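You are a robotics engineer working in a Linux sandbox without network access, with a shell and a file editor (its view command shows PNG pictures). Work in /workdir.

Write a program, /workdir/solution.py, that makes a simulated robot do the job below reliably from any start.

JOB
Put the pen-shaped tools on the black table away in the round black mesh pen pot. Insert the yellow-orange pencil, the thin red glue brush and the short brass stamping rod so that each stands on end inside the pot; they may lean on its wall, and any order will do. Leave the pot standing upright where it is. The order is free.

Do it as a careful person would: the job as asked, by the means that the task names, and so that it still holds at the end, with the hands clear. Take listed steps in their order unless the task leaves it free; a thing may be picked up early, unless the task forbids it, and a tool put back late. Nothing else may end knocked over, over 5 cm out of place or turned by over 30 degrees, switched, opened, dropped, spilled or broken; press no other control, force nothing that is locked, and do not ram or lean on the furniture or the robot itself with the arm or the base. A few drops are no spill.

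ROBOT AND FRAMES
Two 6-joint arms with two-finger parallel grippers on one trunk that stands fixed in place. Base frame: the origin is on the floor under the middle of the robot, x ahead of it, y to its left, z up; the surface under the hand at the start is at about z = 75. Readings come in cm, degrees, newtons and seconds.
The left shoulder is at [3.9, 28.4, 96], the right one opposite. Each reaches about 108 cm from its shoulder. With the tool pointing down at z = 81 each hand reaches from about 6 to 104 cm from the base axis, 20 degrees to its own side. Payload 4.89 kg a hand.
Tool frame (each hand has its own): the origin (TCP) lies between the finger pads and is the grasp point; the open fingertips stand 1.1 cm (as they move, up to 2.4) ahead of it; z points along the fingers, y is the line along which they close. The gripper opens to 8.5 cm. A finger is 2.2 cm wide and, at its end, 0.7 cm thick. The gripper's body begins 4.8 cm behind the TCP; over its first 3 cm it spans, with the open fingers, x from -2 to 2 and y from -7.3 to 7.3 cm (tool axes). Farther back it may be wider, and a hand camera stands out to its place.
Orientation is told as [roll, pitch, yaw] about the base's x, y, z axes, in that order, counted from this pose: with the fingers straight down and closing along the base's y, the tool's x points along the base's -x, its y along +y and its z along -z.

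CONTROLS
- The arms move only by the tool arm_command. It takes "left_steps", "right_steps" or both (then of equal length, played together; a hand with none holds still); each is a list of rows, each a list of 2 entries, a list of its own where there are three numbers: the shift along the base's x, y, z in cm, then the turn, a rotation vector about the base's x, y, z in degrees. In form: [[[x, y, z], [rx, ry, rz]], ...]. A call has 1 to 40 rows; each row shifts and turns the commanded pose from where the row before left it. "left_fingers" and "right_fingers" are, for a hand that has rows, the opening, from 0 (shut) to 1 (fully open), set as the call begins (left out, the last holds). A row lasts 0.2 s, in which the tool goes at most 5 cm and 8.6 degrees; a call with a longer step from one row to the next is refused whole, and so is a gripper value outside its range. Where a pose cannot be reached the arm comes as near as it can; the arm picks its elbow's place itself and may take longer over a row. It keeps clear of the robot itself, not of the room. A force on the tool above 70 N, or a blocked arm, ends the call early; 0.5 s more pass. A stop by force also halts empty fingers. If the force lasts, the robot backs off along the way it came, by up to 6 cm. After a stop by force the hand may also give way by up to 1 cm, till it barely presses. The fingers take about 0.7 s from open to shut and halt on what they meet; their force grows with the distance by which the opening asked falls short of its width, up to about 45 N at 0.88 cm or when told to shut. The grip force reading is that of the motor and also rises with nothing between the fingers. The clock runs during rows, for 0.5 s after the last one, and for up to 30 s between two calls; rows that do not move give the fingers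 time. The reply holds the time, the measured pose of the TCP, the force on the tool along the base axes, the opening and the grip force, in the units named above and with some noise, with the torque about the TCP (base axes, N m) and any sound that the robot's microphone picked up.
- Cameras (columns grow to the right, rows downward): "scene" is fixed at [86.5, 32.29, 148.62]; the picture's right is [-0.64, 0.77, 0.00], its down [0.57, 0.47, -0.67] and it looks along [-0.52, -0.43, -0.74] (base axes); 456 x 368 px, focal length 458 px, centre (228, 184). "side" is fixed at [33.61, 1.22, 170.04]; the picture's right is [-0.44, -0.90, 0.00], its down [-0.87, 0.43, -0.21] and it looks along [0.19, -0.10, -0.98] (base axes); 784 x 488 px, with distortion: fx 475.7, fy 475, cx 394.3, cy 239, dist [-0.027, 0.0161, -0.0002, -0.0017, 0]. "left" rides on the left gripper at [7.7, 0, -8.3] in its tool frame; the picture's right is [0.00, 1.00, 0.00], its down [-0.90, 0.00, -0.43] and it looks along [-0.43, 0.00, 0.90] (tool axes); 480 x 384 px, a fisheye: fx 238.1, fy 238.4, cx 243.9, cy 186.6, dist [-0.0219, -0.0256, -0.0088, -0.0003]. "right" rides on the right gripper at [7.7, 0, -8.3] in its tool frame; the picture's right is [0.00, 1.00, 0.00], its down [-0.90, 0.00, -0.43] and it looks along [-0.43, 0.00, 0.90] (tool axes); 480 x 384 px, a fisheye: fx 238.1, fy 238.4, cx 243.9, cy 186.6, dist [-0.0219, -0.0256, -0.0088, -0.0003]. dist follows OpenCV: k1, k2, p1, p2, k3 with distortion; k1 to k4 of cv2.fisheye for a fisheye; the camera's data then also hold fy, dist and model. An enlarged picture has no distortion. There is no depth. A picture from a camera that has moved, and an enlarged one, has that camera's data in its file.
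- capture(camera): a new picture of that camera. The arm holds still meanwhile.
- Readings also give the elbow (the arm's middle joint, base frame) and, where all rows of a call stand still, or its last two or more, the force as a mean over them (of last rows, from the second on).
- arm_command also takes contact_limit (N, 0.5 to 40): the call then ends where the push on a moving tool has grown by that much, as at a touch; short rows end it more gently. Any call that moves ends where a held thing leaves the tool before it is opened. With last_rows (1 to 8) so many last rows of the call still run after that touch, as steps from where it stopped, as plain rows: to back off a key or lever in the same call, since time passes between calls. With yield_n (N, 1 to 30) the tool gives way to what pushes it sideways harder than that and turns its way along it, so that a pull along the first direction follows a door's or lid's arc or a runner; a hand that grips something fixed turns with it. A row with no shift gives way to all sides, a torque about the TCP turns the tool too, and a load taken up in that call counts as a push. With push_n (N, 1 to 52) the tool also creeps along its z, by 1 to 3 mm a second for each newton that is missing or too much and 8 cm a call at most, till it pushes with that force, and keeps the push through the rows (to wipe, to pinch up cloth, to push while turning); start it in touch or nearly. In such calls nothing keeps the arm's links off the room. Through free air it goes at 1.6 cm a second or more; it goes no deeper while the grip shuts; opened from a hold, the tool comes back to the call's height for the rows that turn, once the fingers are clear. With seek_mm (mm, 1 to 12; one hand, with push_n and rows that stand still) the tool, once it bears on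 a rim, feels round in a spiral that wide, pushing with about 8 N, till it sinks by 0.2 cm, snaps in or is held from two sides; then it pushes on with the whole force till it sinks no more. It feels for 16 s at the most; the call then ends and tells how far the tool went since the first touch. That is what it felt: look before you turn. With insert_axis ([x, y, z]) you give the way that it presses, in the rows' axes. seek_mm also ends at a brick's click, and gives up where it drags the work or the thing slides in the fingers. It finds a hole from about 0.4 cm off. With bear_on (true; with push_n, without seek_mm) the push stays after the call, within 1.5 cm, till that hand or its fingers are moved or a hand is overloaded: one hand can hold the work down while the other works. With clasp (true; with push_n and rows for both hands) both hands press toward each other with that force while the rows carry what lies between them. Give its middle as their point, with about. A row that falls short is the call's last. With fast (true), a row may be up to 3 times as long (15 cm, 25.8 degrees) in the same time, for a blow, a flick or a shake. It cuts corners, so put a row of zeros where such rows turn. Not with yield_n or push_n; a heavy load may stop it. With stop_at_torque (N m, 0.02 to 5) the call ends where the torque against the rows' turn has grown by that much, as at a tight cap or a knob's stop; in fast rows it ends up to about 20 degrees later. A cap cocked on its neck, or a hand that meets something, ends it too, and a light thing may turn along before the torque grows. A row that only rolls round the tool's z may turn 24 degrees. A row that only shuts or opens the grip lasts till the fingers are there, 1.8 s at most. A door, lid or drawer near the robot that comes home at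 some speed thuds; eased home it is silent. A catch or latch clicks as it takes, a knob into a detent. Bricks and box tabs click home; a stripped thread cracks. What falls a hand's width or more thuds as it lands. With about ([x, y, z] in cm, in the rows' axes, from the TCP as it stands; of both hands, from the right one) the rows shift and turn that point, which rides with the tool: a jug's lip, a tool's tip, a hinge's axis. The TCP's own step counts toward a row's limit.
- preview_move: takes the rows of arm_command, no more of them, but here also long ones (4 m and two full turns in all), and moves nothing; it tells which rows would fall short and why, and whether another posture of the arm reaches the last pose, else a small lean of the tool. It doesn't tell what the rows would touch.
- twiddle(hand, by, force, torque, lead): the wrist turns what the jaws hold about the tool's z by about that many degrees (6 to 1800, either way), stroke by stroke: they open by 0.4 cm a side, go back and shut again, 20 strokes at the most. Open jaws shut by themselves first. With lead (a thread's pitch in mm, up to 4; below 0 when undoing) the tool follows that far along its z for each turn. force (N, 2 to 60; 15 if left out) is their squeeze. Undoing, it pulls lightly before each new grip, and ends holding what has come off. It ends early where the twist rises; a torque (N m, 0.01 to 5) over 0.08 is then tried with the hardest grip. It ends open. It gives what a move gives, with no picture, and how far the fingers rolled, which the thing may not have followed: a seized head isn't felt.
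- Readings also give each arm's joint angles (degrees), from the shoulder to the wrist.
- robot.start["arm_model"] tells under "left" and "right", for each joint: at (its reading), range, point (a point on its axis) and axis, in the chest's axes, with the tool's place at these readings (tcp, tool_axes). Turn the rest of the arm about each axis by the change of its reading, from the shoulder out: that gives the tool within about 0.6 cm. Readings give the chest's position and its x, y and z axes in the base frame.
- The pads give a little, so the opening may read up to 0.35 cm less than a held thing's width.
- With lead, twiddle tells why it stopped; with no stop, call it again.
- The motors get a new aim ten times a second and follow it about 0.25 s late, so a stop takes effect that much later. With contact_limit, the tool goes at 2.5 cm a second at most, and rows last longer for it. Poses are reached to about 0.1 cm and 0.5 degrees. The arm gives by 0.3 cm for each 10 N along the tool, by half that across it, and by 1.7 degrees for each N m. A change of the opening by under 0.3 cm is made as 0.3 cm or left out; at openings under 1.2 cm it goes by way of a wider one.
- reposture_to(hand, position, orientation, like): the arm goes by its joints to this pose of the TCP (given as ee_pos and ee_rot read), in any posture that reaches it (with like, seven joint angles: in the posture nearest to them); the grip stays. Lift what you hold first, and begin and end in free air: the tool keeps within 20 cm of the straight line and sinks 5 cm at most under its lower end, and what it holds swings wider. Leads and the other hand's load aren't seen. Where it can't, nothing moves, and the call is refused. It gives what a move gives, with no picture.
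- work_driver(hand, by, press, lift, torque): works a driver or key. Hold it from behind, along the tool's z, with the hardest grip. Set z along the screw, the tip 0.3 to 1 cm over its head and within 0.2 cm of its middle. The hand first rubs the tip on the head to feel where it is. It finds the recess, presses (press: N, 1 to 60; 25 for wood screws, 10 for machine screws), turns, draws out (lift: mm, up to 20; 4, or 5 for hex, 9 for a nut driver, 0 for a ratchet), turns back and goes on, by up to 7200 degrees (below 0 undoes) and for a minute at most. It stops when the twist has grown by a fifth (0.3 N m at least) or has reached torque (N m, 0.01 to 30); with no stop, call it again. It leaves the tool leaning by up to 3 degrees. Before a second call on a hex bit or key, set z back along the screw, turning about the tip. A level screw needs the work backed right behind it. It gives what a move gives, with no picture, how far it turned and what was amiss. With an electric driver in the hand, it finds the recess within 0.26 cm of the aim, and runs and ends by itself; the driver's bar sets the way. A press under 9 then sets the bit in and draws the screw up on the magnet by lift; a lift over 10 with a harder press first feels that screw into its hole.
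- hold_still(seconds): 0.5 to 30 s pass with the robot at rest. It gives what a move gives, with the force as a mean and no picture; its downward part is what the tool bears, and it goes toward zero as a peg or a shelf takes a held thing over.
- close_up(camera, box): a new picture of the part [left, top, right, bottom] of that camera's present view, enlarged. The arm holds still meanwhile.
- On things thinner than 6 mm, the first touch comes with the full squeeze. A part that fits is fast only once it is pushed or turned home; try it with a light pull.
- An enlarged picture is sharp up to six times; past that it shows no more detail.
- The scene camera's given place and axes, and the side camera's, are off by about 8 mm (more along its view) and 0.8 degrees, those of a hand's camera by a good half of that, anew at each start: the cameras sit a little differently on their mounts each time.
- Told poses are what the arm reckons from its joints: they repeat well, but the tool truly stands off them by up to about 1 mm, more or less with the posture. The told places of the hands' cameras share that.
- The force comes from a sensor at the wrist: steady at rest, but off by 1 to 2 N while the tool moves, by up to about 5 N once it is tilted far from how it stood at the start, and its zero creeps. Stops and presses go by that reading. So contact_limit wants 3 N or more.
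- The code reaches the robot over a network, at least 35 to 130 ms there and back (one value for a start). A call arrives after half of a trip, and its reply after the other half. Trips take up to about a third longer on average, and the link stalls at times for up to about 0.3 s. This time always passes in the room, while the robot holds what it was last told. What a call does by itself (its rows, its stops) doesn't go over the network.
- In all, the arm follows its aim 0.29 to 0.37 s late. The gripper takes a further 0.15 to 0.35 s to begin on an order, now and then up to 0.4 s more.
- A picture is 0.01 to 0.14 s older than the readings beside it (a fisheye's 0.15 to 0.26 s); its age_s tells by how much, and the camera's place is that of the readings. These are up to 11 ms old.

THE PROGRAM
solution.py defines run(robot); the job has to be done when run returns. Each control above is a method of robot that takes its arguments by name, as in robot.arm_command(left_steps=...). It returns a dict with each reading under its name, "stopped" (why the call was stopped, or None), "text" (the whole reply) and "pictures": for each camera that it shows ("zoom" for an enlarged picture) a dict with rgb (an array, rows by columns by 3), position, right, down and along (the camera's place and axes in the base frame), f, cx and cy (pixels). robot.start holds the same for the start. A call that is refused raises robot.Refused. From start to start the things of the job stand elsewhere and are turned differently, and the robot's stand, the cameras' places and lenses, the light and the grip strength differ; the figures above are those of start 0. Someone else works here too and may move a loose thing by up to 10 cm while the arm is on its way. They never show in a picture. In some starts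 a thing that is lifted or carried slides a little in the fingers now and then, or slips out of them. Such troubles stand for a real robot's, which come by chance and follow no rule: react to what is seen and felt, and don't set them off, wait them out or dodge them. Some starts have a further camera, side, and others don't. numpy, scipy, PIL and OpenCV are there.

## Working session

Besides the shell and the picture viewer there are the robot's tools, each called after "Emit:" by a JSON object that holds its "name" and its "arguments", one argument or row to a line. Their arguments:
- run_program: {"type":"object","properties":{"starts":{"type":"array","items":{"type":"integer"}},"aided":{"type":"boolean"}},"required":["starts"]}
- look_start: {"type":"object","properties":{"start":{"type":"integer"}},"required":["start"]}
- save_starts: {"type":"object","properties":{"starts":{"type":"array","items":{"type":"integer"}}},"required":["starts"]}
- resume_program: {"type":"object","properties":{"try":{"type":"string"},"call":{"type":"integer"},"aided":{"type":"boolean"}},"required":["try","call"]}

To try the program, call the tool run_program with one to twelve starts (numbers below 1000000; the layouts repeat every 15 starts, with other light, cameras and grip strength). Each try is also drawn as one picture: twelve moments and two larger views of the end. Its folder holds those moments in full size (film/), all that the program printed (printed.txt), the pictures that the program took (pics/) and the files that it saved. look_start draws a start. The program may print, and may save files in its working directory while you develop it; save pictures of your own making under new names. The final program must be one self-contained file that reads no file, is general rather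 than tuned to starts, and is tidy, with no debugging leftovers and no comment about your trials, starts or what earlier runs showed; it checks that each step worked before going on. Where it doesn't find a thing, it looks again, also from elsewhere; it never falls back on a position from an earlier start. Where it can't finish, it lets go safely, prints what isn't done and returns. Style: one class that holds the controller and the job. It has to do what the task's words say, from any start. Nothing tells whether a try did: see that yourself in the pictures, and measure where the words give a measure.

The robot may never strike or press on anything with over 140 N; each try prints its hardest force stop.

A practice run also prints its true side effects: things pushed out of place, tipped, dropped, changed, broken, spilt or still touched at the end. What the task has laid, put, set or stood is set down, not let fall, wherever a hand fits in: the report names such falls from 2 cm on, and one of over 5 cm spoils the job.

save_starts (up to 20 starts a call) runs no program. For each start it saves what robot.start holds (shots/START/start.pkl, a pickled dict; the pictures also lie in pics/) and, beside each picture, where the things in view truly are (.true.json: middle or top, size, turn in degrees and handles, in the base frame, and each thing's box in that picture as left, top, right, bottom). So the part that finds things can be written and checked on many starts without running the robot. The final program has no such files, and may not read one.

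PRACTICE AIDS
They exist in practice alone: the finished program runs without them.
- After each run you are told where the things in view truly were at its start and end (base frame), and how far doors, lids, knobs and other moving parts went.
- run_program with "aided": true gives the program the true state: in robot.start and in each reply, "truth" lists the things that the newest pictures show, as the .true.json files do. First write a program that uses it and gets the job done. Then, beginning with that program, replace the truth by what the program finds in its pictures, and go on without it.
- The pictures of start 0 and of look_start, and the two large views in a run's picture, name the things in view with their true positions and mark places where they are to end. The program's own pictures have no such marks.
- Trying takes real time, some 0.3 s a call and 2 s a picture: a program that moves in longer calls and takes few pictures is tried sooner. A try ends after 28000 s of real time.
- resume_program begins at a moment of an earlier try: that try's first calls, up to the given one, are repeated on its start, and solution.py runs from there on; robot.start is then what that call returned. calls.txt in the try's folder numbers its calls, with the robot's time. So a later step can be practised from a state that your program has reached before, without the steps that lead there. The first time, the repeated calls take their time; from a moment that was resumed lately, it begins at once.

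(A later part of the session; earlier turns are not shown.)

```bash
cd /workdir && ls -la . dev runs && cat dev/aided.py
```

```text
.:
total 64
drwxr-xr-x  8 agent agent  4096 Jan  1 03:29 .
drwxr-xr-x 22 root  root   4096 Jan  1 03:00 ..
drwxr-xr-x  2 agent agent  4096 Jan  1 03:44 dev
-rw-r--r--  1 agent agent  1186 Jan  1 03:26 geo.py
-rw-r--r--  1 agent agent   676 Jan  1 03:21 mont.py
drwxr-xr-x  2 agent agent  4096 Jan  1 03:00 pics
drwxr-xr-x 12 agent agent  4096 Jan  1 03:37 runs
drwxr-xr-x 17 agent agent  4096 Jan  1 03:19 shots
-rw-r--r--  1 agent agent 17890 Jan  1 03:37 solution.py
drwxr-xr-x  3 agent agent  4096 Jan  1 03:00 start0
-rw-r--r--  1 agent agent   874 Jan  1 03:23 tab.py
drwxr-xr-x  2 agent agent  4096 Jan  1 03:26 v

dev:
total 52
drwxr-xr-x 2 agent agent  4096 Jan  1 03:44 .
drwxr-xr-x 8 agent agent  4096 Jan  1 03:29 ..
-rw-r--r-- 1 agent agent 16596 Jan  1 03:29 aided.py
-rw-r--r-- 1 agent agent  1933 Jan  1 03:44 shifts.pkl
-rwxr-xr-x 1 agent agent   300 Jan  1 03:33 summ.sh
-rw-r--r-- 1 agent agent  1090 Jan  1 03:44 t_cal.py
-rw-r--r-- 1 agent agent  1289 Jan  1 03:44 t_det.py
-rw-r--r-- 1 agent agent  8103 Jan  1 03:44 vis.py

runs:
total 48
drwxr-xr-x 12 agent agent 4096 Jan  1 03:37 .
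drwxr-xr-x  8 agent agent 4096 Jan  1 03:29 ..
drwxr-xr-x  4 agent agent 4096 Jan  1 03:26 002_start0
drwxr-xr-x  4 agent agent 4096 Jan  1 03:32 003_start0
drwxr-xr-x  4 agent agent 4096 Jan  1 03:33 003_start1
drwxr-xr-x  4 agent agent 4096 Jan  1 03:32 003_start2
drwxr-xr-x  4 agent agent 4096 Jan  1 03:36 004_start0
drwxr-xr-x  4 agent agent 4096 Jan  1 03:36 004_start2
drwxr-xr-x  4 agent agent 4096 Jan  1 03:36 004_start3
drwxr-xr-x  4 agent agent 4096 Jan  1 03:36 004_start4
drwxr-xr-x  4 agent agent 4096 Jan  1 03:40 005_start12
drwxr-xr-x  4 agent agent 4096 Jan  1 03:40 005_start4
import itertools, pickle
import numpy as np
from scipy.spatial.transform import Rotation

TABLE = 75.0
POT_RADIUS, POT_INNER, POT_HEIGHT, POT_FLOOR = 4.0, 3.55, 9.8, 0.4
TOOLS = {
    "brass rod": dict(length=10.0, radius=0.45, holds=(8.6,)),
    "pencil": dict(length=17.6, radius=0.37, holds=(11.0, 12.5)),
    "brush": dict(length=17.0, radius=0.45, holds=(10.8, 12.0)),
}
TRUE={"brass rod":"brass flower stamp","pencil":"pencil","brush":"glue brush"}
FULL_GAP, PICK_GAP = 8.52, 3.0
TIP, PAD = 2.38, 1.1
LEAN = 14.0
UP = np.array([0.0, 0.0, 1.0])
PARK = {"left": np.array([42.0, 42.0, 104.0, 0.0, 0.0]), "right": np.array([38.0, -29.0, 104.0, 0.0, 0.0])}

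def unit(v): return v / np.linalg.norm(v, axis=-1, keepdims=True)
def heading(deg):
    a = np.radians(deg)
    return np.stack([np.cos(a), np.sin(a), np.zeros_like(a)], -1)
def wrap(deg): return (deg + 180.0) % 360.0 - 180.0
def axes(pose):
    ahead = heading(pose[..., 3]); p = np.radians(pose[..., 4])[..., None]
    return np.stack([-np.cos(p) * ahead - np.sin(p) * UP, np.cross(UP, ahead), np.sin(p) * ahead - np.cos(p) * UP], -1)
def to_base(pose, pts):
    return pose[..., None, :3] + np.einsum("...ij,kj->...ki", axes(pose), np.atleast_2d(pts))
def seg_dist(P, a, b):
    d = b - a
    t = np.clip((P - a) @ d / (d @ d), 0, 1)
    return np.linalg.norm(P - a - t[..., None] * d, axis=-1)

class Job:
    def __init__(self, robot):
        self.robot = robot; self.state = robot.start
        self.wall = -57.0
        self.pot = None; self.standing = {}; self.held = None
        self.links = {s: self.measure_arm(s) for s in PARK}
    def measure_arm(self, side):
        m = self.robot.start["arm_model"][side]
        p = np.array(m["point"]) + self.robot.start["chest position"]
        n = np.array(m["axis"][1]); z = np.array(m["tool_axes"])[:, 2]
        tcp = np.array(m["tcp"]) + self.robot.start["chest position"]
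        flat = lambda v: np.linalg.norm(v - (v @ n) * n)
        hand = (tcp - p[5]) @ z
        return dict(base=p[0], offset=(p[5] - p[0]) @ n, upper=flat(p[3] - p[1]), fore=flat(p[4] - p[3]),
                    wrist=np.linalg.norm(tcp - hand * z - p[5]), hand=hand)
    def arm(self, side, pose):
        k = self.links[side]; R = axes(pose)
        centre = pose[..., :3] - k["hand"] * R[..., 2]
        d = centre - k["base"]
        az = np.degrees(np.arctan2(d[..., 1], d[..., 0]) - np.arcsin(np.clip(k["offset"] / np.hypot(d[..., 0], d[..., 1]), -1, 1)))
        out, n = heading(az), heading(az + 90)
        a5 = unit(np.cross(R[..., 2], n))
        w2 = centre - k["wrist"] * a5
        w1 = w2 - k["offset"] * n
        v = w1 - k["base"]; span = np.linalg.norm(v, axis=-1)
        lift = np.arctan2(v[..., 2], (v * out).sum(-1)) + np.arccos(np.clip((k["upper"] ** 2 + span ** 2 - k["fore"] ** 2) / (2 * k["upper"] * span), -1, 1))
        elbow = k["base"] + k["upper"] * (np.cos(lift)[..., None] * out + np.sin(lift)[..., None] * UP)
        twist = np.degrees(np.arctan2(-(a5 * R[..., 1]).sum(-1), -(a5 * R[..., 0]).sum(-1)))
        slack = np.minimum(np.minimum(k["upper"] + k["fore"] - 0.7 - span, span - 20), (168 - np.abs(twist)) / 3)
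        side_n = np.sign(k["offset"]) * n
        pts = [centre, (centre + w2) / 2, w2, (w1 + w2) / 2, w1, w1 - 1.5 * side_n, centre - 2 * R[..., 2]]
        pts += [w1 + f * (elbow - w1) for f in (0.2, 0.4, 0.6, 0.8, 1.0)] + [elbow + k["offset"] * n]
        radii = np.array([5.0, 4.8, 5.5, 4.8, 5.0, 5.0, 4.8, 4.5, 4.5, 4.5, 5.0, 7.0, 7.0])
        return np.stack(pts, -2), radii, slack, az, twist, elbow
    @staticmethod
    def hand_balls(gap):
        g = gap / 2
        half = [(0.55, g + 0.35, 1.85, 0.6), (-0.55, g + 0.35, 1.85, 0.6), (0.55, g + 0.35, 0.8, 0.65), (-0.55, g + 0.35, 0.8, 0.65),
                (0, g + 0.4, -0.4, 1.15), (0, g + 1.0, -1.8, 1.45),
                (0, g + 2.2, -3.0, 1.3), (0, g / 2 + 4.2, -5.0, 1.1), (0, 5.3 + g / 3, -7.0, 1.1), (0, 1.8, -4.8, 2.1), (0, 2.5, -8.0, 2.8)]
        balls = [(x, s * y, z, r) for x, y, z, r in half for s in (1, -1)]
        balls += [(0, 0, -11, 4.2), (0, 0, -15, 4.5), (0, 0, -19.5, 4.5), (8.4, 0, -9.8, 3.2), (5.5, 0, -12.5, 2.2)]
        return np.array(balls)
    def pose(self, side):
        r = self.state[side + "_ee_rot"]
        p = np.array([*self.state[side + "_ee_pos"], r[2], -r[1]])
        return self.unwind(side, p)
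    def unwind(self, side, pose):
        pose = np.array(pose, float); az = self.arm(side, pose)[3]
        pose[..., 3] = az + wrap(pose[..., 3] - az)
        return pose
    def clearance(self, side, poses, gap, held=None, inside=False):
        links, radii, slack = self.arm(side, poses)[:3]
        balls = self.hand_balls(gap)
        if held is not None:
            rod = np.linspace(held["foot"], held["top"], 14)
            balls = np.vstack([balls, np.c_[rod, np.full(14, 0.45)]])
        P = np.concatenate([to_base(poses, balls[:, :3]), links], -2)
        r = np.r_[balls[:, 3], radii]
        big = r > 2.15
        out = [slack, (P[..., 1] - r - self.wall - 1.5).min(-1), (P[..., 2] - r - TABLE - 3.5)[..., big].min(-1)]
        other = "left" if side == "right" else "right"
        op = self.pose(other); ol, orad = self.arm(other, op)[:2]; ob = self.hand_balls(FULL_GAP); ob = ob[ob[:, 3] > 1.0]
        Q = np.vstack([ol, to_base(op, ob[:, :3])]); qr = np.r_[orad, ob[:, 3]]
        out.append((np.linalg.norm(P[..., big, None, :] - Q, axis=-1) - r[big, None] - qr).min((-1, -2)) - 3)
        if self.pot is not None:
            rho = np.linalg.norm(P[..., :2] - self.pot, axis=-1)
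            across = np.abs(rho - (POT_RADIUS + POT_INNER) / 2) - (POT_RADIUS - POT_INNER) / 2 if inside else rho - POT_RADIUS
            over = P[..., 2] - TABLE - POT_HEIGHT
            d = np.hypot(np.maximum(across, 0), np.maximum(over, 0)) + np.minimum(np.maximum(across, over), 0)
            out.append((d - r).min(-1))
        for a, b in self.standing.values():
            out.append((seg_dist(P, a, b) - r - 0.45).min(-1))
        return np.min(out, 0)
    def command(self, side, **kw):
        self.state = self.robot.arm_command(**kw)
        return self.state["stopped"]
    def follow(self, side, points, gap=None, step=3.5, turn=7.0, **kw):
        cur = self.pose(side); rows = []
        R = (Rotation.from_euler("xyz", self.state[side + "_ee_rot"], degrees=True).as_matrix() @ np.diag([-1.0, 1, -1]))
        for p in points:
            d = p - cur
            n = max(1, int(np.ceil(max(np.linalg.norm(d[:3]) / step, np.hypot(d[3], d[4]) / turn))))
            for i in range(1, n + 1):
                Rn = axes(cur + d * i / n)
                rows.append([(d[:3] / n).tolist(), Rotation.from_matrix(Rn @ R.T).as_rotvec(degrees=True).tolist()]); R = Rn
            cur = p
        if gap is not None: kw[side + "_fingers"] = min(1.0, gap / FULL_GAP)
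        for i in range(0, len(rows), 40):
            stop = self.command(side, **{side + "_steps": rows[i:i + 40]}, **kw)
            if stop: return stop
    def grip(self, side, gap, rows=6):
        return self.command(side, **{side + "_steps": [[[0, 0, 0], [0, 0, 0]]] * rows, side + "_fingers": gap / FULL_GAP})
    def travel(self, side, goal, gap=None):
        start = self.pose(side); goal = self.unwind(side, goal)
        g = max(self.state[side + "_finger_gap"], gap or 0)
        best = None
        for rise in (0, 4, 8, 13, 19, 26):
            level = min(start[2], goal[2]) + rise
            a, b = start.copy(), goal.copy(); a[2] = max(a[2], level); b[2] = max(b[2], level)
            path = np.vstack([np.linspace(start, a, 5)[1:], np.linspace(a, b, 40), np.linspace(b, goal, 5)])
            c = self.clearance(side, path, g, self.held)
            ends = min(c[0], c[-1], 2.5)
            score = min(c.min(), ends) - 0.01 * rise
            if best is None or score > best[0]: best = (score, [p for p, q in ((a, start), (b, a), (goal, b)) if np.abs(p - q).max() > 1e-6], rise)
        print('  travel', side, goal.round(1), 'score %.1f rise %d' % (best[0], best[2]))
        stop = self.follow(side, best[1], gap)
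        err = self.pose(side) - goal
        if stop or np.abs(err).max() > 0.5: print('   !! travel', stop, err.round(1))
        return stop
    def hold_geometry(self, name, tilt, hold):
        t = np.radians(tilt); d = np.array([np.cos(t), 0, np.sin(t)]); up = np.array([np.sin(t), 0, -np.cos(t)])
        corner = np.array([-PAD if tilt > 0 else 0, 0, TIP]); r = TOOLS[name]["radius"]
        g = corner + r * up + (min(r / np.tan(2 * t), PAD) * d if tilt > 0 else 0)
        return dict(grip=g, foot=g + hold * d, top=g - (TOOLS[name]["length"] - hold) * d, tilt=tilt)
    def pose_for(self, point_tool, point, yaw, pitch):
        pose = np.stack(np.broadcast_arrays(0.0, 0.0, 0.0, yaw, pitch), -1)
        pose[..., :3] = point - axes(pose) @ point_tool
        return pose
    def plan_insert(self, side, held):
        base = self.links[side]["base"]; d = self.pot - base[:2]
        az = np.degrees(np.arctan2(d[1], d[0]))
        c = np.array(list(itertools.product(az + np.arange(-75, 76, 15.0), (-0.8, 0.0, -1.5), (0.0, -1.2, 1.2))))
        foot = np.r_[self.pot, TABLE + POT_FLOOR] + c[:, 1:2] * heading(c[:, 0]) + c[:, 2:3] * heading(c[:, 0] + 90)
        v = held["foot"] - held["top"]; tilt = np.degrees(np.arctan2(v[2], v[0]))
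        final = self.pose_for(held["foot"], foot, c[:, 0], 90 - tilt - LEAN)
        path = final[:, None] + np.array([0, 0, 1, 0, 0]) * np.linspace(0, POT_HEIGHT + 1.5, 8)[:, None]
        clear = self.clearance(side, path, 1.6, held, inside=True).min(-1)
        score = np.minimum(clear, 1.0) - 0.002 * np.abs(c[:, 0] - az) - 0.1 * np.abs(c[:, 2]) - 0.1 * np.abs(c[:, 1] + 0.8)
        i = score.argmax()
        return score[i], final[i], foot[i], c[i]
    def plan_pick(self, name, a, b):
        best = None
        for side, flip, tilt, hold in itertools.product(PARK, (0, 1), (20, 12, 30, 5), TOOLS[name]["holds"]):
            foot, top = (b, a) if flip else (a, b)
            d = unit(top - foot); held = self.hold_geometry(name, tilt, hold)
            pose = self.unwind(side, self.pose_for(held["grip"], foot + hold * d, np.degrees(np.arctan2(d[1], d[0])), -float(tilt)))
            path = pose + np.array([0, 0, 1, 0, 0]) * np.linspace(0, 10, 5)[:, None]
            clear = self.clearance(side, path, PICK_GAP).min()
            score = min(clear, 2.5) - 0.5 * flip - 0.03 * abs(tilt - 20) - 0.01 * np.linalg.norm(pose[:2] - self.links[side]["base"][:2]) - 0.1 * TOOLS[name]["holds"].index(hold)
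            if best is not None and score + 1.0 < best[0]: continue
            score += self.plan_insert(side, held)[0]
            if best is None or score > best[0]: best = (score, side, pose, held, flip, clear)
        return best
    # ---- truth
    def truth(self, cam='scene'):
        r = self.robot.capture(camera=cam)
        return {t['name']: t for t in r['truth'] if 'centre' in t}
    def ends(self, t):
        d = heading(np.array(float(t['yaw']))); c = np.array(t['centre'])
        return c + d * t['size'][0] / 2, c - d * t['size'][0] / 2
    def report(self, tag, side, name, cam=None):
        T = self.truth(cam or side); t = T.get(TRUE[name])
        p = self.pose(side)
        exp = to_base(p, (self.held['foot'] + self.held['top']) / 2)[0] if self.held else np.zeros(3)
        print('  ', tag, 'gap', self.state[side + '_finger_gap'], 'F', self.state[side + '_gripper_force'], t and (t['centre'], t['yaw'], t['tilt'], t['foot_top_z']),
              'off(tool)', t and self.held and (axes(p).T @ (np.array(t['centre']) - exp)).round(2), 'pot', T.get('pen pot', {}).get('centre'), 't', self.state['clock'])
        return T
    def run(self):
        T = {t['name']: t for t in self.robot.start['truth'] if 'centre' in t}
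        self.pot = np.array(T['pen pot']['centre'][:2])
        self.wall = -57.0 if 'metal bowl' not in T else T['metal bowl']['centre'][1] - 35.7
        if T['glue brush']['centre'][1] < -36: self.wall = min(self.wall, -62)
        for s in PARK:
            print(s, self.links[s], self.arm(s, self.pose(s))[3:], self.state[s + '_joint angles'], self.state[s + '_elbow'])
            self.travel(s, PARK[s])
        for name in TOOLS:
            for attempt in range(3):
                T.update(self.truth()); self.pot = np.array(T['pen pot']['centre'][:2])
                a, b = self.ends(T[TRUE[name]])
                if name != 'brass rod': a, b = b, a
                a[2] = b[2] = TABLE + TOOLS[name]['radius']
                score, side, pose, held, flip, clear = self.plan_pick(name, a, b)
                print(name, side, 'score %.1f clear %.1f' % (score, clear), 'flip', flip, pose.round(1), held['tilt'])
                other = 'left' if side == 'right' else 'right'
                if np.abs(self.pose(other) - PARK[other]).max() > 1: self.travel(other, PARK[other])
                self.travel(side, pose + [0, 0, 10, 0, 0], PICK_GAP)
                T1 = self.report('above', side, name)
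                self.follow(side, [pose + [0, 0, 2, 0, 0]])
                T1 = self.report('near', side, name)
                if TRUE[name] in T1 and np.abs(np.array(T1[TRUE[name]]['centre']) - T[TRUE[name]]['centre']).max() > 0.4:
                    print('MOVED'); self.follow(side, [pose + [0, 0, 10, 0, 0]]); continue
                self.follow(side, [pose + [0, 0, 0.6, 0, 0]])
                stop = self.follow(side, [pose - [0, 0, 0.8, 0, 0]], step=0.15, contact_limit=4)
                print('   touch', (self.pose(side) - pose).round(2), stop and stop[:30], self.state[side + '_wrist_force'])
                self.grip(side, 0.0); self.held = held
                print('   closed', self.state[side + '_finger_gap'], self.state[side + '_wrist_force'])
                stop = self.follow(side, [pose + [0, 0, 7, 0, 0]], step=1.5)
                self.report('lifted %s' % stop, side, name)
                if self.state[side + '_finger_gap'] < 0.2: self.held = None; continue
                sc, final, foot, c = self.plan_insert(side, held)
                print('   insert', round(sc, 2), final.round(1), c)
                hover = final + [0, 0, POT_HEIGHT + 1.5, 0, 0]
                off = hover.copy(); off[:3] -= 11 * heading(final[3])
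                self.travel(side, off)
                T1 = self.report('standoff', side, name)
                if self.state[side + '_finger_gap'] < 0.2: self.held = None; continue
                if 'pen pot' in T1 and np.abs(np.array(T1['pen pot']['centre'][:2]) - self.pot).max() > 0.3:
                    print('POT MOVED'); self.pot = np.array(T1['pen pot']['centre'][:2])
                    sc, final, foot, c = self.plan_insert(side, held); hover = final + [0, 0, POT_HEIGHT + 1.5, 0, 0]
                final = self.unwind(side, final); hover = self.unwind(side, hover)
                self.follow(side, [hover])
                self.report('hover', side, name); T1 = self.report('hover', side, name, 'scene')
                if 'pen pot' in T1 and np.abs(np.array(T1['pen pot']['centre'][:2]) - self.pot).max() > 0.3:
                    print('POT MOVED LATE'); self.pot = np.array(T1['pen pot']['centre'][:2])
                    sc, final, foot, c = self.plan_insert(side, held); final = self.unwind(side, final); self.travel(side, final + [0, 0, POT_HEIGHT + 1.5, 0, 0])
                if self.state[side + '_finger_gap'] < 0.2: self.held = None; continue
                stop = self.follow(side, [final + [0, 0, 1.2, 0, 0]], step=0.5, contact_limit=4)
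                if not stop: stop = self.follow(side, [final - [0, 0, 1.0, 0, 0]], step=0.12, contact_limit=3.5)
                print('   floor', (self.pose(side) - final).round(2), stop and stop[:90], self.state[side + '_wrist_force'])
                self.report('down', side, name, 'scene')
                self.grip(side, 1.8); self.held = None
                p = self.pose(side); back = p.copy(); back[:3] -= 6 * axes(p)[:, 2]
                self.follow(side, [back], step=1.0)
                self.follow(side, [back + [0, 0, 6, 0, 0]])
                self.report('released', side, name); T1 = self.report('released', side, name, 'scene')
                t = T1.get(TRUE[name])
                if t:
                    cc = np.array(t['centre']); f = foot.copy()
                    self.standing[name] = (f, f + unit(cc - f) * TOOLS[name]['length'])
                break
        for s in PARK: self.travel(s, PARK[s])
        T = self.truth()
        for n in list(TRUE.values()) + ['pen pot']: print('END', T.get(n))

def run(robot):
    Job(robot).run()
```

```bash
cd /workdir && cat dev/vis.py && cat dev/t_det.py && cat geo.py && cat dev/summ.sh
```

```text
import numpy as np, cv2
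from scipy.spatial.transform import Rotation
TABLE = 75.0
POT_RING, POT_HEIGHT = 3.85, 9.8
UP = np.array([0.0, 0.0, 1.0])
def unit(v): return v / np.linalg.norm(v, axis=-1, keepdims=True)
def grid(*axes): return np.stack(np.meshgrid(*axes, indexing="ij"), -1)
def project(pic, points):
    d = points - pic["position"]
    x, y, z = d @ pic["right"], d @ pic["down"], d @ pic["along"]
    if pic.get("model") == "fisheye":
        r = np.hypot(x, y) + 1e-9
        angle = np.arctan2(r, z)
        k = angle * np.polyval([*pic["dist"][::-1], 1.0], angle ** 2) / r
        u, v, seen = x * k, y * k, angle < 1.02
    else:
        u, v, seen = x / np.maximum(z, 1.0), y / np.maximum(z, 1.0), z > 1.0
        if "dist" in pic:
            k1, k2, p1, p2, k3 = pic["dist"]
            r2 = u * u + v * v
            k = 1 + r2 * (k1 + r2 * (k2 + r2 * k3))
            u, v = (u * k + 2 * p1 * u * v + p2 * (r2 + 2 * u * u), v * k + 2 * p2 * u * v + p1 * (r2 + 2 * v * v))
            seen &= r2 < 2.0
    uv = np.stack([pic["cx"] + pic["f"] * u, pic["cy"] + pic.get("fy", pic["f"]) * v], -1)
    seen &= ((uv >= 0) & (uv <= np.array(pic["rgb"].shape[1::-1]) - 1)).all(-1)
    return uv, seen
def sample(pic, image, points):
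    uv, seen = project(pic, points)
    uv = uv.astype(np.float32).reshape(len(uv), -1, 2)
    out = np.concatenate([cv2.remap(image, uv[i:i + 30000], None, cv2.INTER_LINEAR, borderMode=cv2.BORDER_REPLICATE) for i in range(0, len(uv), 30000)])
    return out.reshape(points.shape[:-1] + image.shape[2:]), seen

def finger_shift(pic, tcp, R, gap, geom=(1.1, 0.0, 0.66, -2.65, 0.75)):
    X, y0, y1, z0, z1 = geom
    grey = np.log(cv2.GaussianBlur(pic["rgb"].astype(np.float32).mean(2), (0, 0), 0.7) + 10)
    edges = [(y, z, s, 0) for y, s in ((y0, 1), (y1, -1)) for z in np.linspace(z0 + 0.2, z1 - 0.3, 7)]
    edges += [(y, z, 0, s) for z, s in ((z0, 1), (z1, -1)) for y in np.linspace(y0 + 0.15, y1 - 0.15, 3)]
    on = np.array([(X, s * (gap / 2 + y), z) for y, z, _, _ in edges for s in (1, -1)])
    inward = np.array([(0, s * dy, 1.5 * dz) for _, _, dy, dz in edges for s in (1, -1)])
    best = np.zeros(3)
    for reach, count, width in ((2.2, 25, 0.2), (0.36, 13, 0.1), (0.08, 9, 0.06)):
        tries = best + grid(*[np.linspace(-reach, reach, count)] * 3).reshape(-1, 1, 3)
        a, b = (sample(pic, grey, tcp + (on + s * width * inward - tries) @ R.T)[0] for s in (1, -1))
        score = np.tanh((a - b) / 0.5).mean(1)
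        best = tries[score.argmax(), 0]
    return best, score.max()

from scipy.signal import fftconvolve
TOOLS = {
    "brass rod": dict(length=10.0, radius=0.45, parts=((10.0, "yellow"),)),
    "pencil": dict(length=17.6, radius=0.37, parts=((1.3, "teal"), (17.6, "yellow"))),
    "brush": dict(length=17.0, radius=0.45, parts=((13.0, "red"), (15.0, "pale"), (17.0, "yellow"))),
}
COLOURS = ("yellow", "red", "teal", "pale")
def ramp(v, low, high): return np.clip((v - low) / (high - low), 0.0, 1.0)
def plane(centre, reach, step, z):
    reach = np.broadcast_to(reach, 2)
    return grid(np.arange(centre[0] - reach[0], centre[0] + reach[0], step), np.arange(centre[1] - reach[1], centre[1] + reach[1], step), [z])[:, :, 0]
def rectify(pic, points, step):
    scale = step * pic["f"] / np.linalg.norm(points.mean((0, 1)) - pic["position"])
    return sample(pic, cv2.GaussianBlur(pic["rgb"].astype(np.float32), (0, 0), max(0.4, 0.4 * scale)), points)
def colours(rgb, width):
    size = int(width) | 1
    back = cv2.morphologyEx(cv2.GaussianBlur(rgb, (0, 0), width / 20), cv2.MORPH_OPEN, cv2.getStructuringElement(cv2.MORPH_ELLIPSE, (size, size)))
    r, g, b = np.moveaxis(cv2.GaussianBlur(rgb, (0, 0), width / 25) - back, -1, 0)
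    warm = ramp(r - b, 12, 36) * ramp((r - b) / np.maximum(r, 1), 0.15, 0.3)
    yellow = ramp((g - b) / np.maximum(r - b, 1), 0.22, 0.42)
    teal = ramp(g - r, 2, 14) * ramp(g, 10, 30)
    pale = ramp(np.minimum(g, b), 20, 50) * (1 - warm)
    return np.dstack([warm * yellow, warm * (1 - yellow), teal, pale]).astype(np.float32)
def match(name, s, profile, seen):
    """Best fit of a tool's colours to a profile along a line: (score, where its foot is, direction)."""
    tool = TOOLS[name]; step = s[1] - s[0]
    t = np.arange(-1.5, tool["length"] + 1.5, step)
    pattern = np.zeros((len(t), len(COLOURS)))
    start = 0.0
    for end, colour in tool["parts"]:
        pattern[(t >= start) & (t < end), COLOURS.index(colour)] = 1; start = end
    body = COLOURS.index("red" if name == "brush" else "yellow")
    pattern[(t < 0) | (t >= tool["length"]), body] = -2.0
    pattern[(t > 0) & (t < tool["length"]) & (pattern[:, body] == 0), body] = -0.5
    pattern /= tool["length"] / step
    best = []
    for way in (1, -1):
        fit = sum(np.correlate((profile[:, c] * seen)[::way], pattern[:, c], "valid") for c in range(len(COLOURS)))
        fit -= 0.6 * np.correlate(1.0 - seen[::way], -np.minimum(pattern[:, body], 0), "valid")
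        flat = np.flatnonzero(fit > fit.max() - 0.004)
        best.append((fit.max(), s[::way][flat].mean() + 1.5 * way, way))
    return max(best)
def find_lying(pic, centre, reach, step):
    points = plane(centre, reach, step, TABLE + 0.45)
    rgb, seen = rectify(pic, points, step)
    maps = colours(rgb, 2.2 / step) * seen[..., None]
    maps = np.dstack([maps, seen]).astype(np.float32)
    found = []
    for colour, names in ((0, ("brass rod", "pencil")), (1, ("brush",))):
        mask = maps[..., colour] > 0.5
        lines = cv2.HoughLinesP(mask.astype(np.uint8), 1, np.pi / 180, int(3 / step), minLineLength=4 / step, maxLineGap=0.8 / step)
        if lines is None: continue
        xy = points[mask][:, :2]; done = []
        for v0, u0, v1, u1 in lines[:, 0]:
            a, b = points[u0, v0, :2], points[u1, v1, :2]
            mid, d, half = (a + b) / 2, unit(b - a), np.linalg.norm(b - a) / 2
            for grow in (0, 2, 5, 8):
                near = xy[(np.abs((xy - mid) @ [-d[1], d[0]]) < 0.8) & (np.abs((xy - mid) @ d) < min(half + grow, 10))]
                if len(near) < 5: break
                mid = near.mean(0); d = np.linalg.eigh(np.cov(near.T))[1][:, 1]
            if any(np.linalg.norm(mid - m) < 1.5 and abs(d @ e) > 0.999 for m, e in done): continue
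            done.append((mid, d))
            s = np.arange(-22, 22, 0.1)
            at = (mid + s[:, None, None] * d + np.array([-0.12, 0, 0.12])[:, None] * [-d[1], d[0]] - points[0, 0, :2]) / step
            at = at[..., ::-1].astype(np.float32)
            profile = cv2.remap(maps[..., :4], at, None, cv2.INTER_LINEAR).max(1)
            ok = cv2.remap(maps[..., 4], at, None, cv2.INTER_LINEAR).min(1)
            for name in names:
                score, foot, way = match(name, s, profile, ok)
                ends = mid + (foot + way * np.array([[0], [TOOLS[name]["length"]]])) * d
                if score > 0.3: found.append((score, name, np.c_[ends, [TABLE + TOOLS[name]["radius"]] * 2]))
    return sorted(found, key=lambda f: -f[0])

def ring_map(pic, centre, reach, step, z):
    pad = POT_RING + 1.0
    n = int(pad / step)
    points = plane(centre, np.add(reach, n * step), step, z)
    rgb, seen = rectify(pic, points, step)
    grey = cv2.GaussianBlur(np.log(rgb.mean(2) + 12), (0, 0), 0.7)
    gx, gy = np.gradient(grey, step)
    g = gx + 1j * gy
    field = g * g / (np.abs(g) ** 2 + 0.5 ** 2) * cv2.erode(seen.astype(np.uint8), np.ones((5, 5)))
    k = grid(*[np.arange(-n, n + 1) * step] * 2) @ [1, 1j]
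    weight = np.exp(-0.5 * ((np.abs(k) - POT_RING) / 0.22) ** 2)
    kernel = weight * np.exp(-2j * np.angle(k)) / weight.sum()
    return fftconvolve(field, kernel, "valid").real, points[n:-n, n:-n, :2]
def find_pot(pic, centre, reach, step):
    rim, xy = ring_map(pic, centre, reach, step, TABLE + POT_HEIGHT - 0.2)
    foot, _ = ring_map(pic, centre, reach, step, TABLE + 0.5)
    score = np.minimum(rim, foot) + 0.5 * (rim + foot)
    i = np.unravel_index(score.argmax(), score.shape)
    far = np.linalg.norm(xy - xy[i], axis=-1) > 3
    return score[i], xy[i], rim[i], foot[i], score[far].max() if far.any() else 0
import sys; sys.path.insert(0,'..')
import os; os.chdir('/workdir')
from geo import load
from vis import *
import time, pickle
TRUE={"brass rod":"brass flower stamp","pencil":"pencil","brush":"glue brush"}
sh=pickle.load(open('dev/shifts.pkl','rb'))
for i in range(15):
  s,th=load(i)
  for cam in ('scene','side','left','right'):
    p=s['pictures'][cam]
    if cam in('left','right'):
        R=Rotation.from_euler('xyz',s[cam+'_ee_rot'],degrees=True).as_matrix()@np.diag([-1.,1,-1]); p=dict(p,position=p['position']+R@sh[i,cam])
    t0=time.time(); f=find_lying(p,(70,0),(36,62),0.2); t1=time.time()
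    o=''
    for n in TOOLS:
        c=np.array(th[TRUE[n]]['centre'])
        good=[x for x in f if x[1]==n and np.linalg.norm(x[2].mean(0)-c)<4]; bad=[x for x in f if x[1]==n and np.linalg.norm(x[2].mean(0)-c)>=4]
        if good:
            e=good[0][2]; d=e[1]-e[0]; a=(np.degrees(np.arctan2(d[1],d[0]))-th[TRUE[n]]['yaw']+90)%360-90
            o+='%.2f(%4.1f,%4.1f,%4.0f)'%(good[0][0],*(e.mean(0)-c)[:2],a)
        else: o+='   -'+' '*16
        o+=('/%.2f '%bad[0][0] if bad else '      ')
    r=find_pot(p,(70,0),(30,48),0.2); e=r[1]-th['pen pot']['centre'][:2]
    print('%2d %5s'%(i,cam),o,'pot %.2f (%.1f,%.1f) %.2f %.2f /%.2f'%(r[0],*e,*r[2:]))
print(t1-t0,time.time()-t1)
import numpy as np, cv2, pickle, json, glob
def project(p, P):
    d=np.asarray(P,float)-p['position']
    x,y,z=d@p['right'],d@p['down'],d@p['along']
    if p.get('model')=='fisheye':
        r=np.hypot(x,y)+1e-9; th=np.arctan2(r,z); k=p['dist']; t2=th*th
        s=th*(1+t2*(k[0]+t2*(k[1]+t2*(k[2]+t2*k[3]))))/r
        u,v=x*s,y*s
        bad=th>1.2
    else:
        bad=z<1; z=np.maximum(z,1)
        u,v=x/z,y/z
        if p.get('model')=='radial':
            k1,k2,p1,p2,k3=p['dist']; r2=u*u+v*v; s=1+r2*(k1+r2*(k2+r2*k3))
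            u,v=u*s+2*p1*u*v+p2*(r2+2*u*u), v*s+p1*(r2+2*v*v)+2*p2*u*v
    o=np.stack([p['cx']+p['f']*u,p['cy']+p.get('fy',p['f'])*v],-1)
    o[bad]=-1e4
    return o
def ortho(p,z,x0,x1,y0,y1,res):
    X,Y=np.meshgrid(np.arange(x0,x1,res),np.arange(y0,y1,res),indexing='ij')
    uv=project(p,np.stack([X,Y,np.full_like(X,z)],-1)).astype(np.float32)
    return cv2.remap(p['rgb'],uv[...,0],uv[...,1],cv2.INTER_LINEAR)
def load(i):
    s=pickle.load(open(f'shots/{i}/start.pkl','rb')); th={}
    for f in glob.glob(f'shots/{i}/pics/*.true.json'):
        for t in json.load(open(f))['things']:
            if 'centre' in t: th[t['name']]=t
    return s,th
#!/bin/bash
for d in /workdir/runs/$1_start*; do echo "== $d"; grep -h "${2:-MOVED\|^brass\|^pencil\|^brush\|!!\|lifted\|standoff\|down\|END}" $d/printed.txt | sed -e 's/the commanded pose is now the measured one//; s/stopped in //; s/off(tool)/off/; s/ pot \[.*\] t / t /' | cut -c1-${3:-170}; done
```

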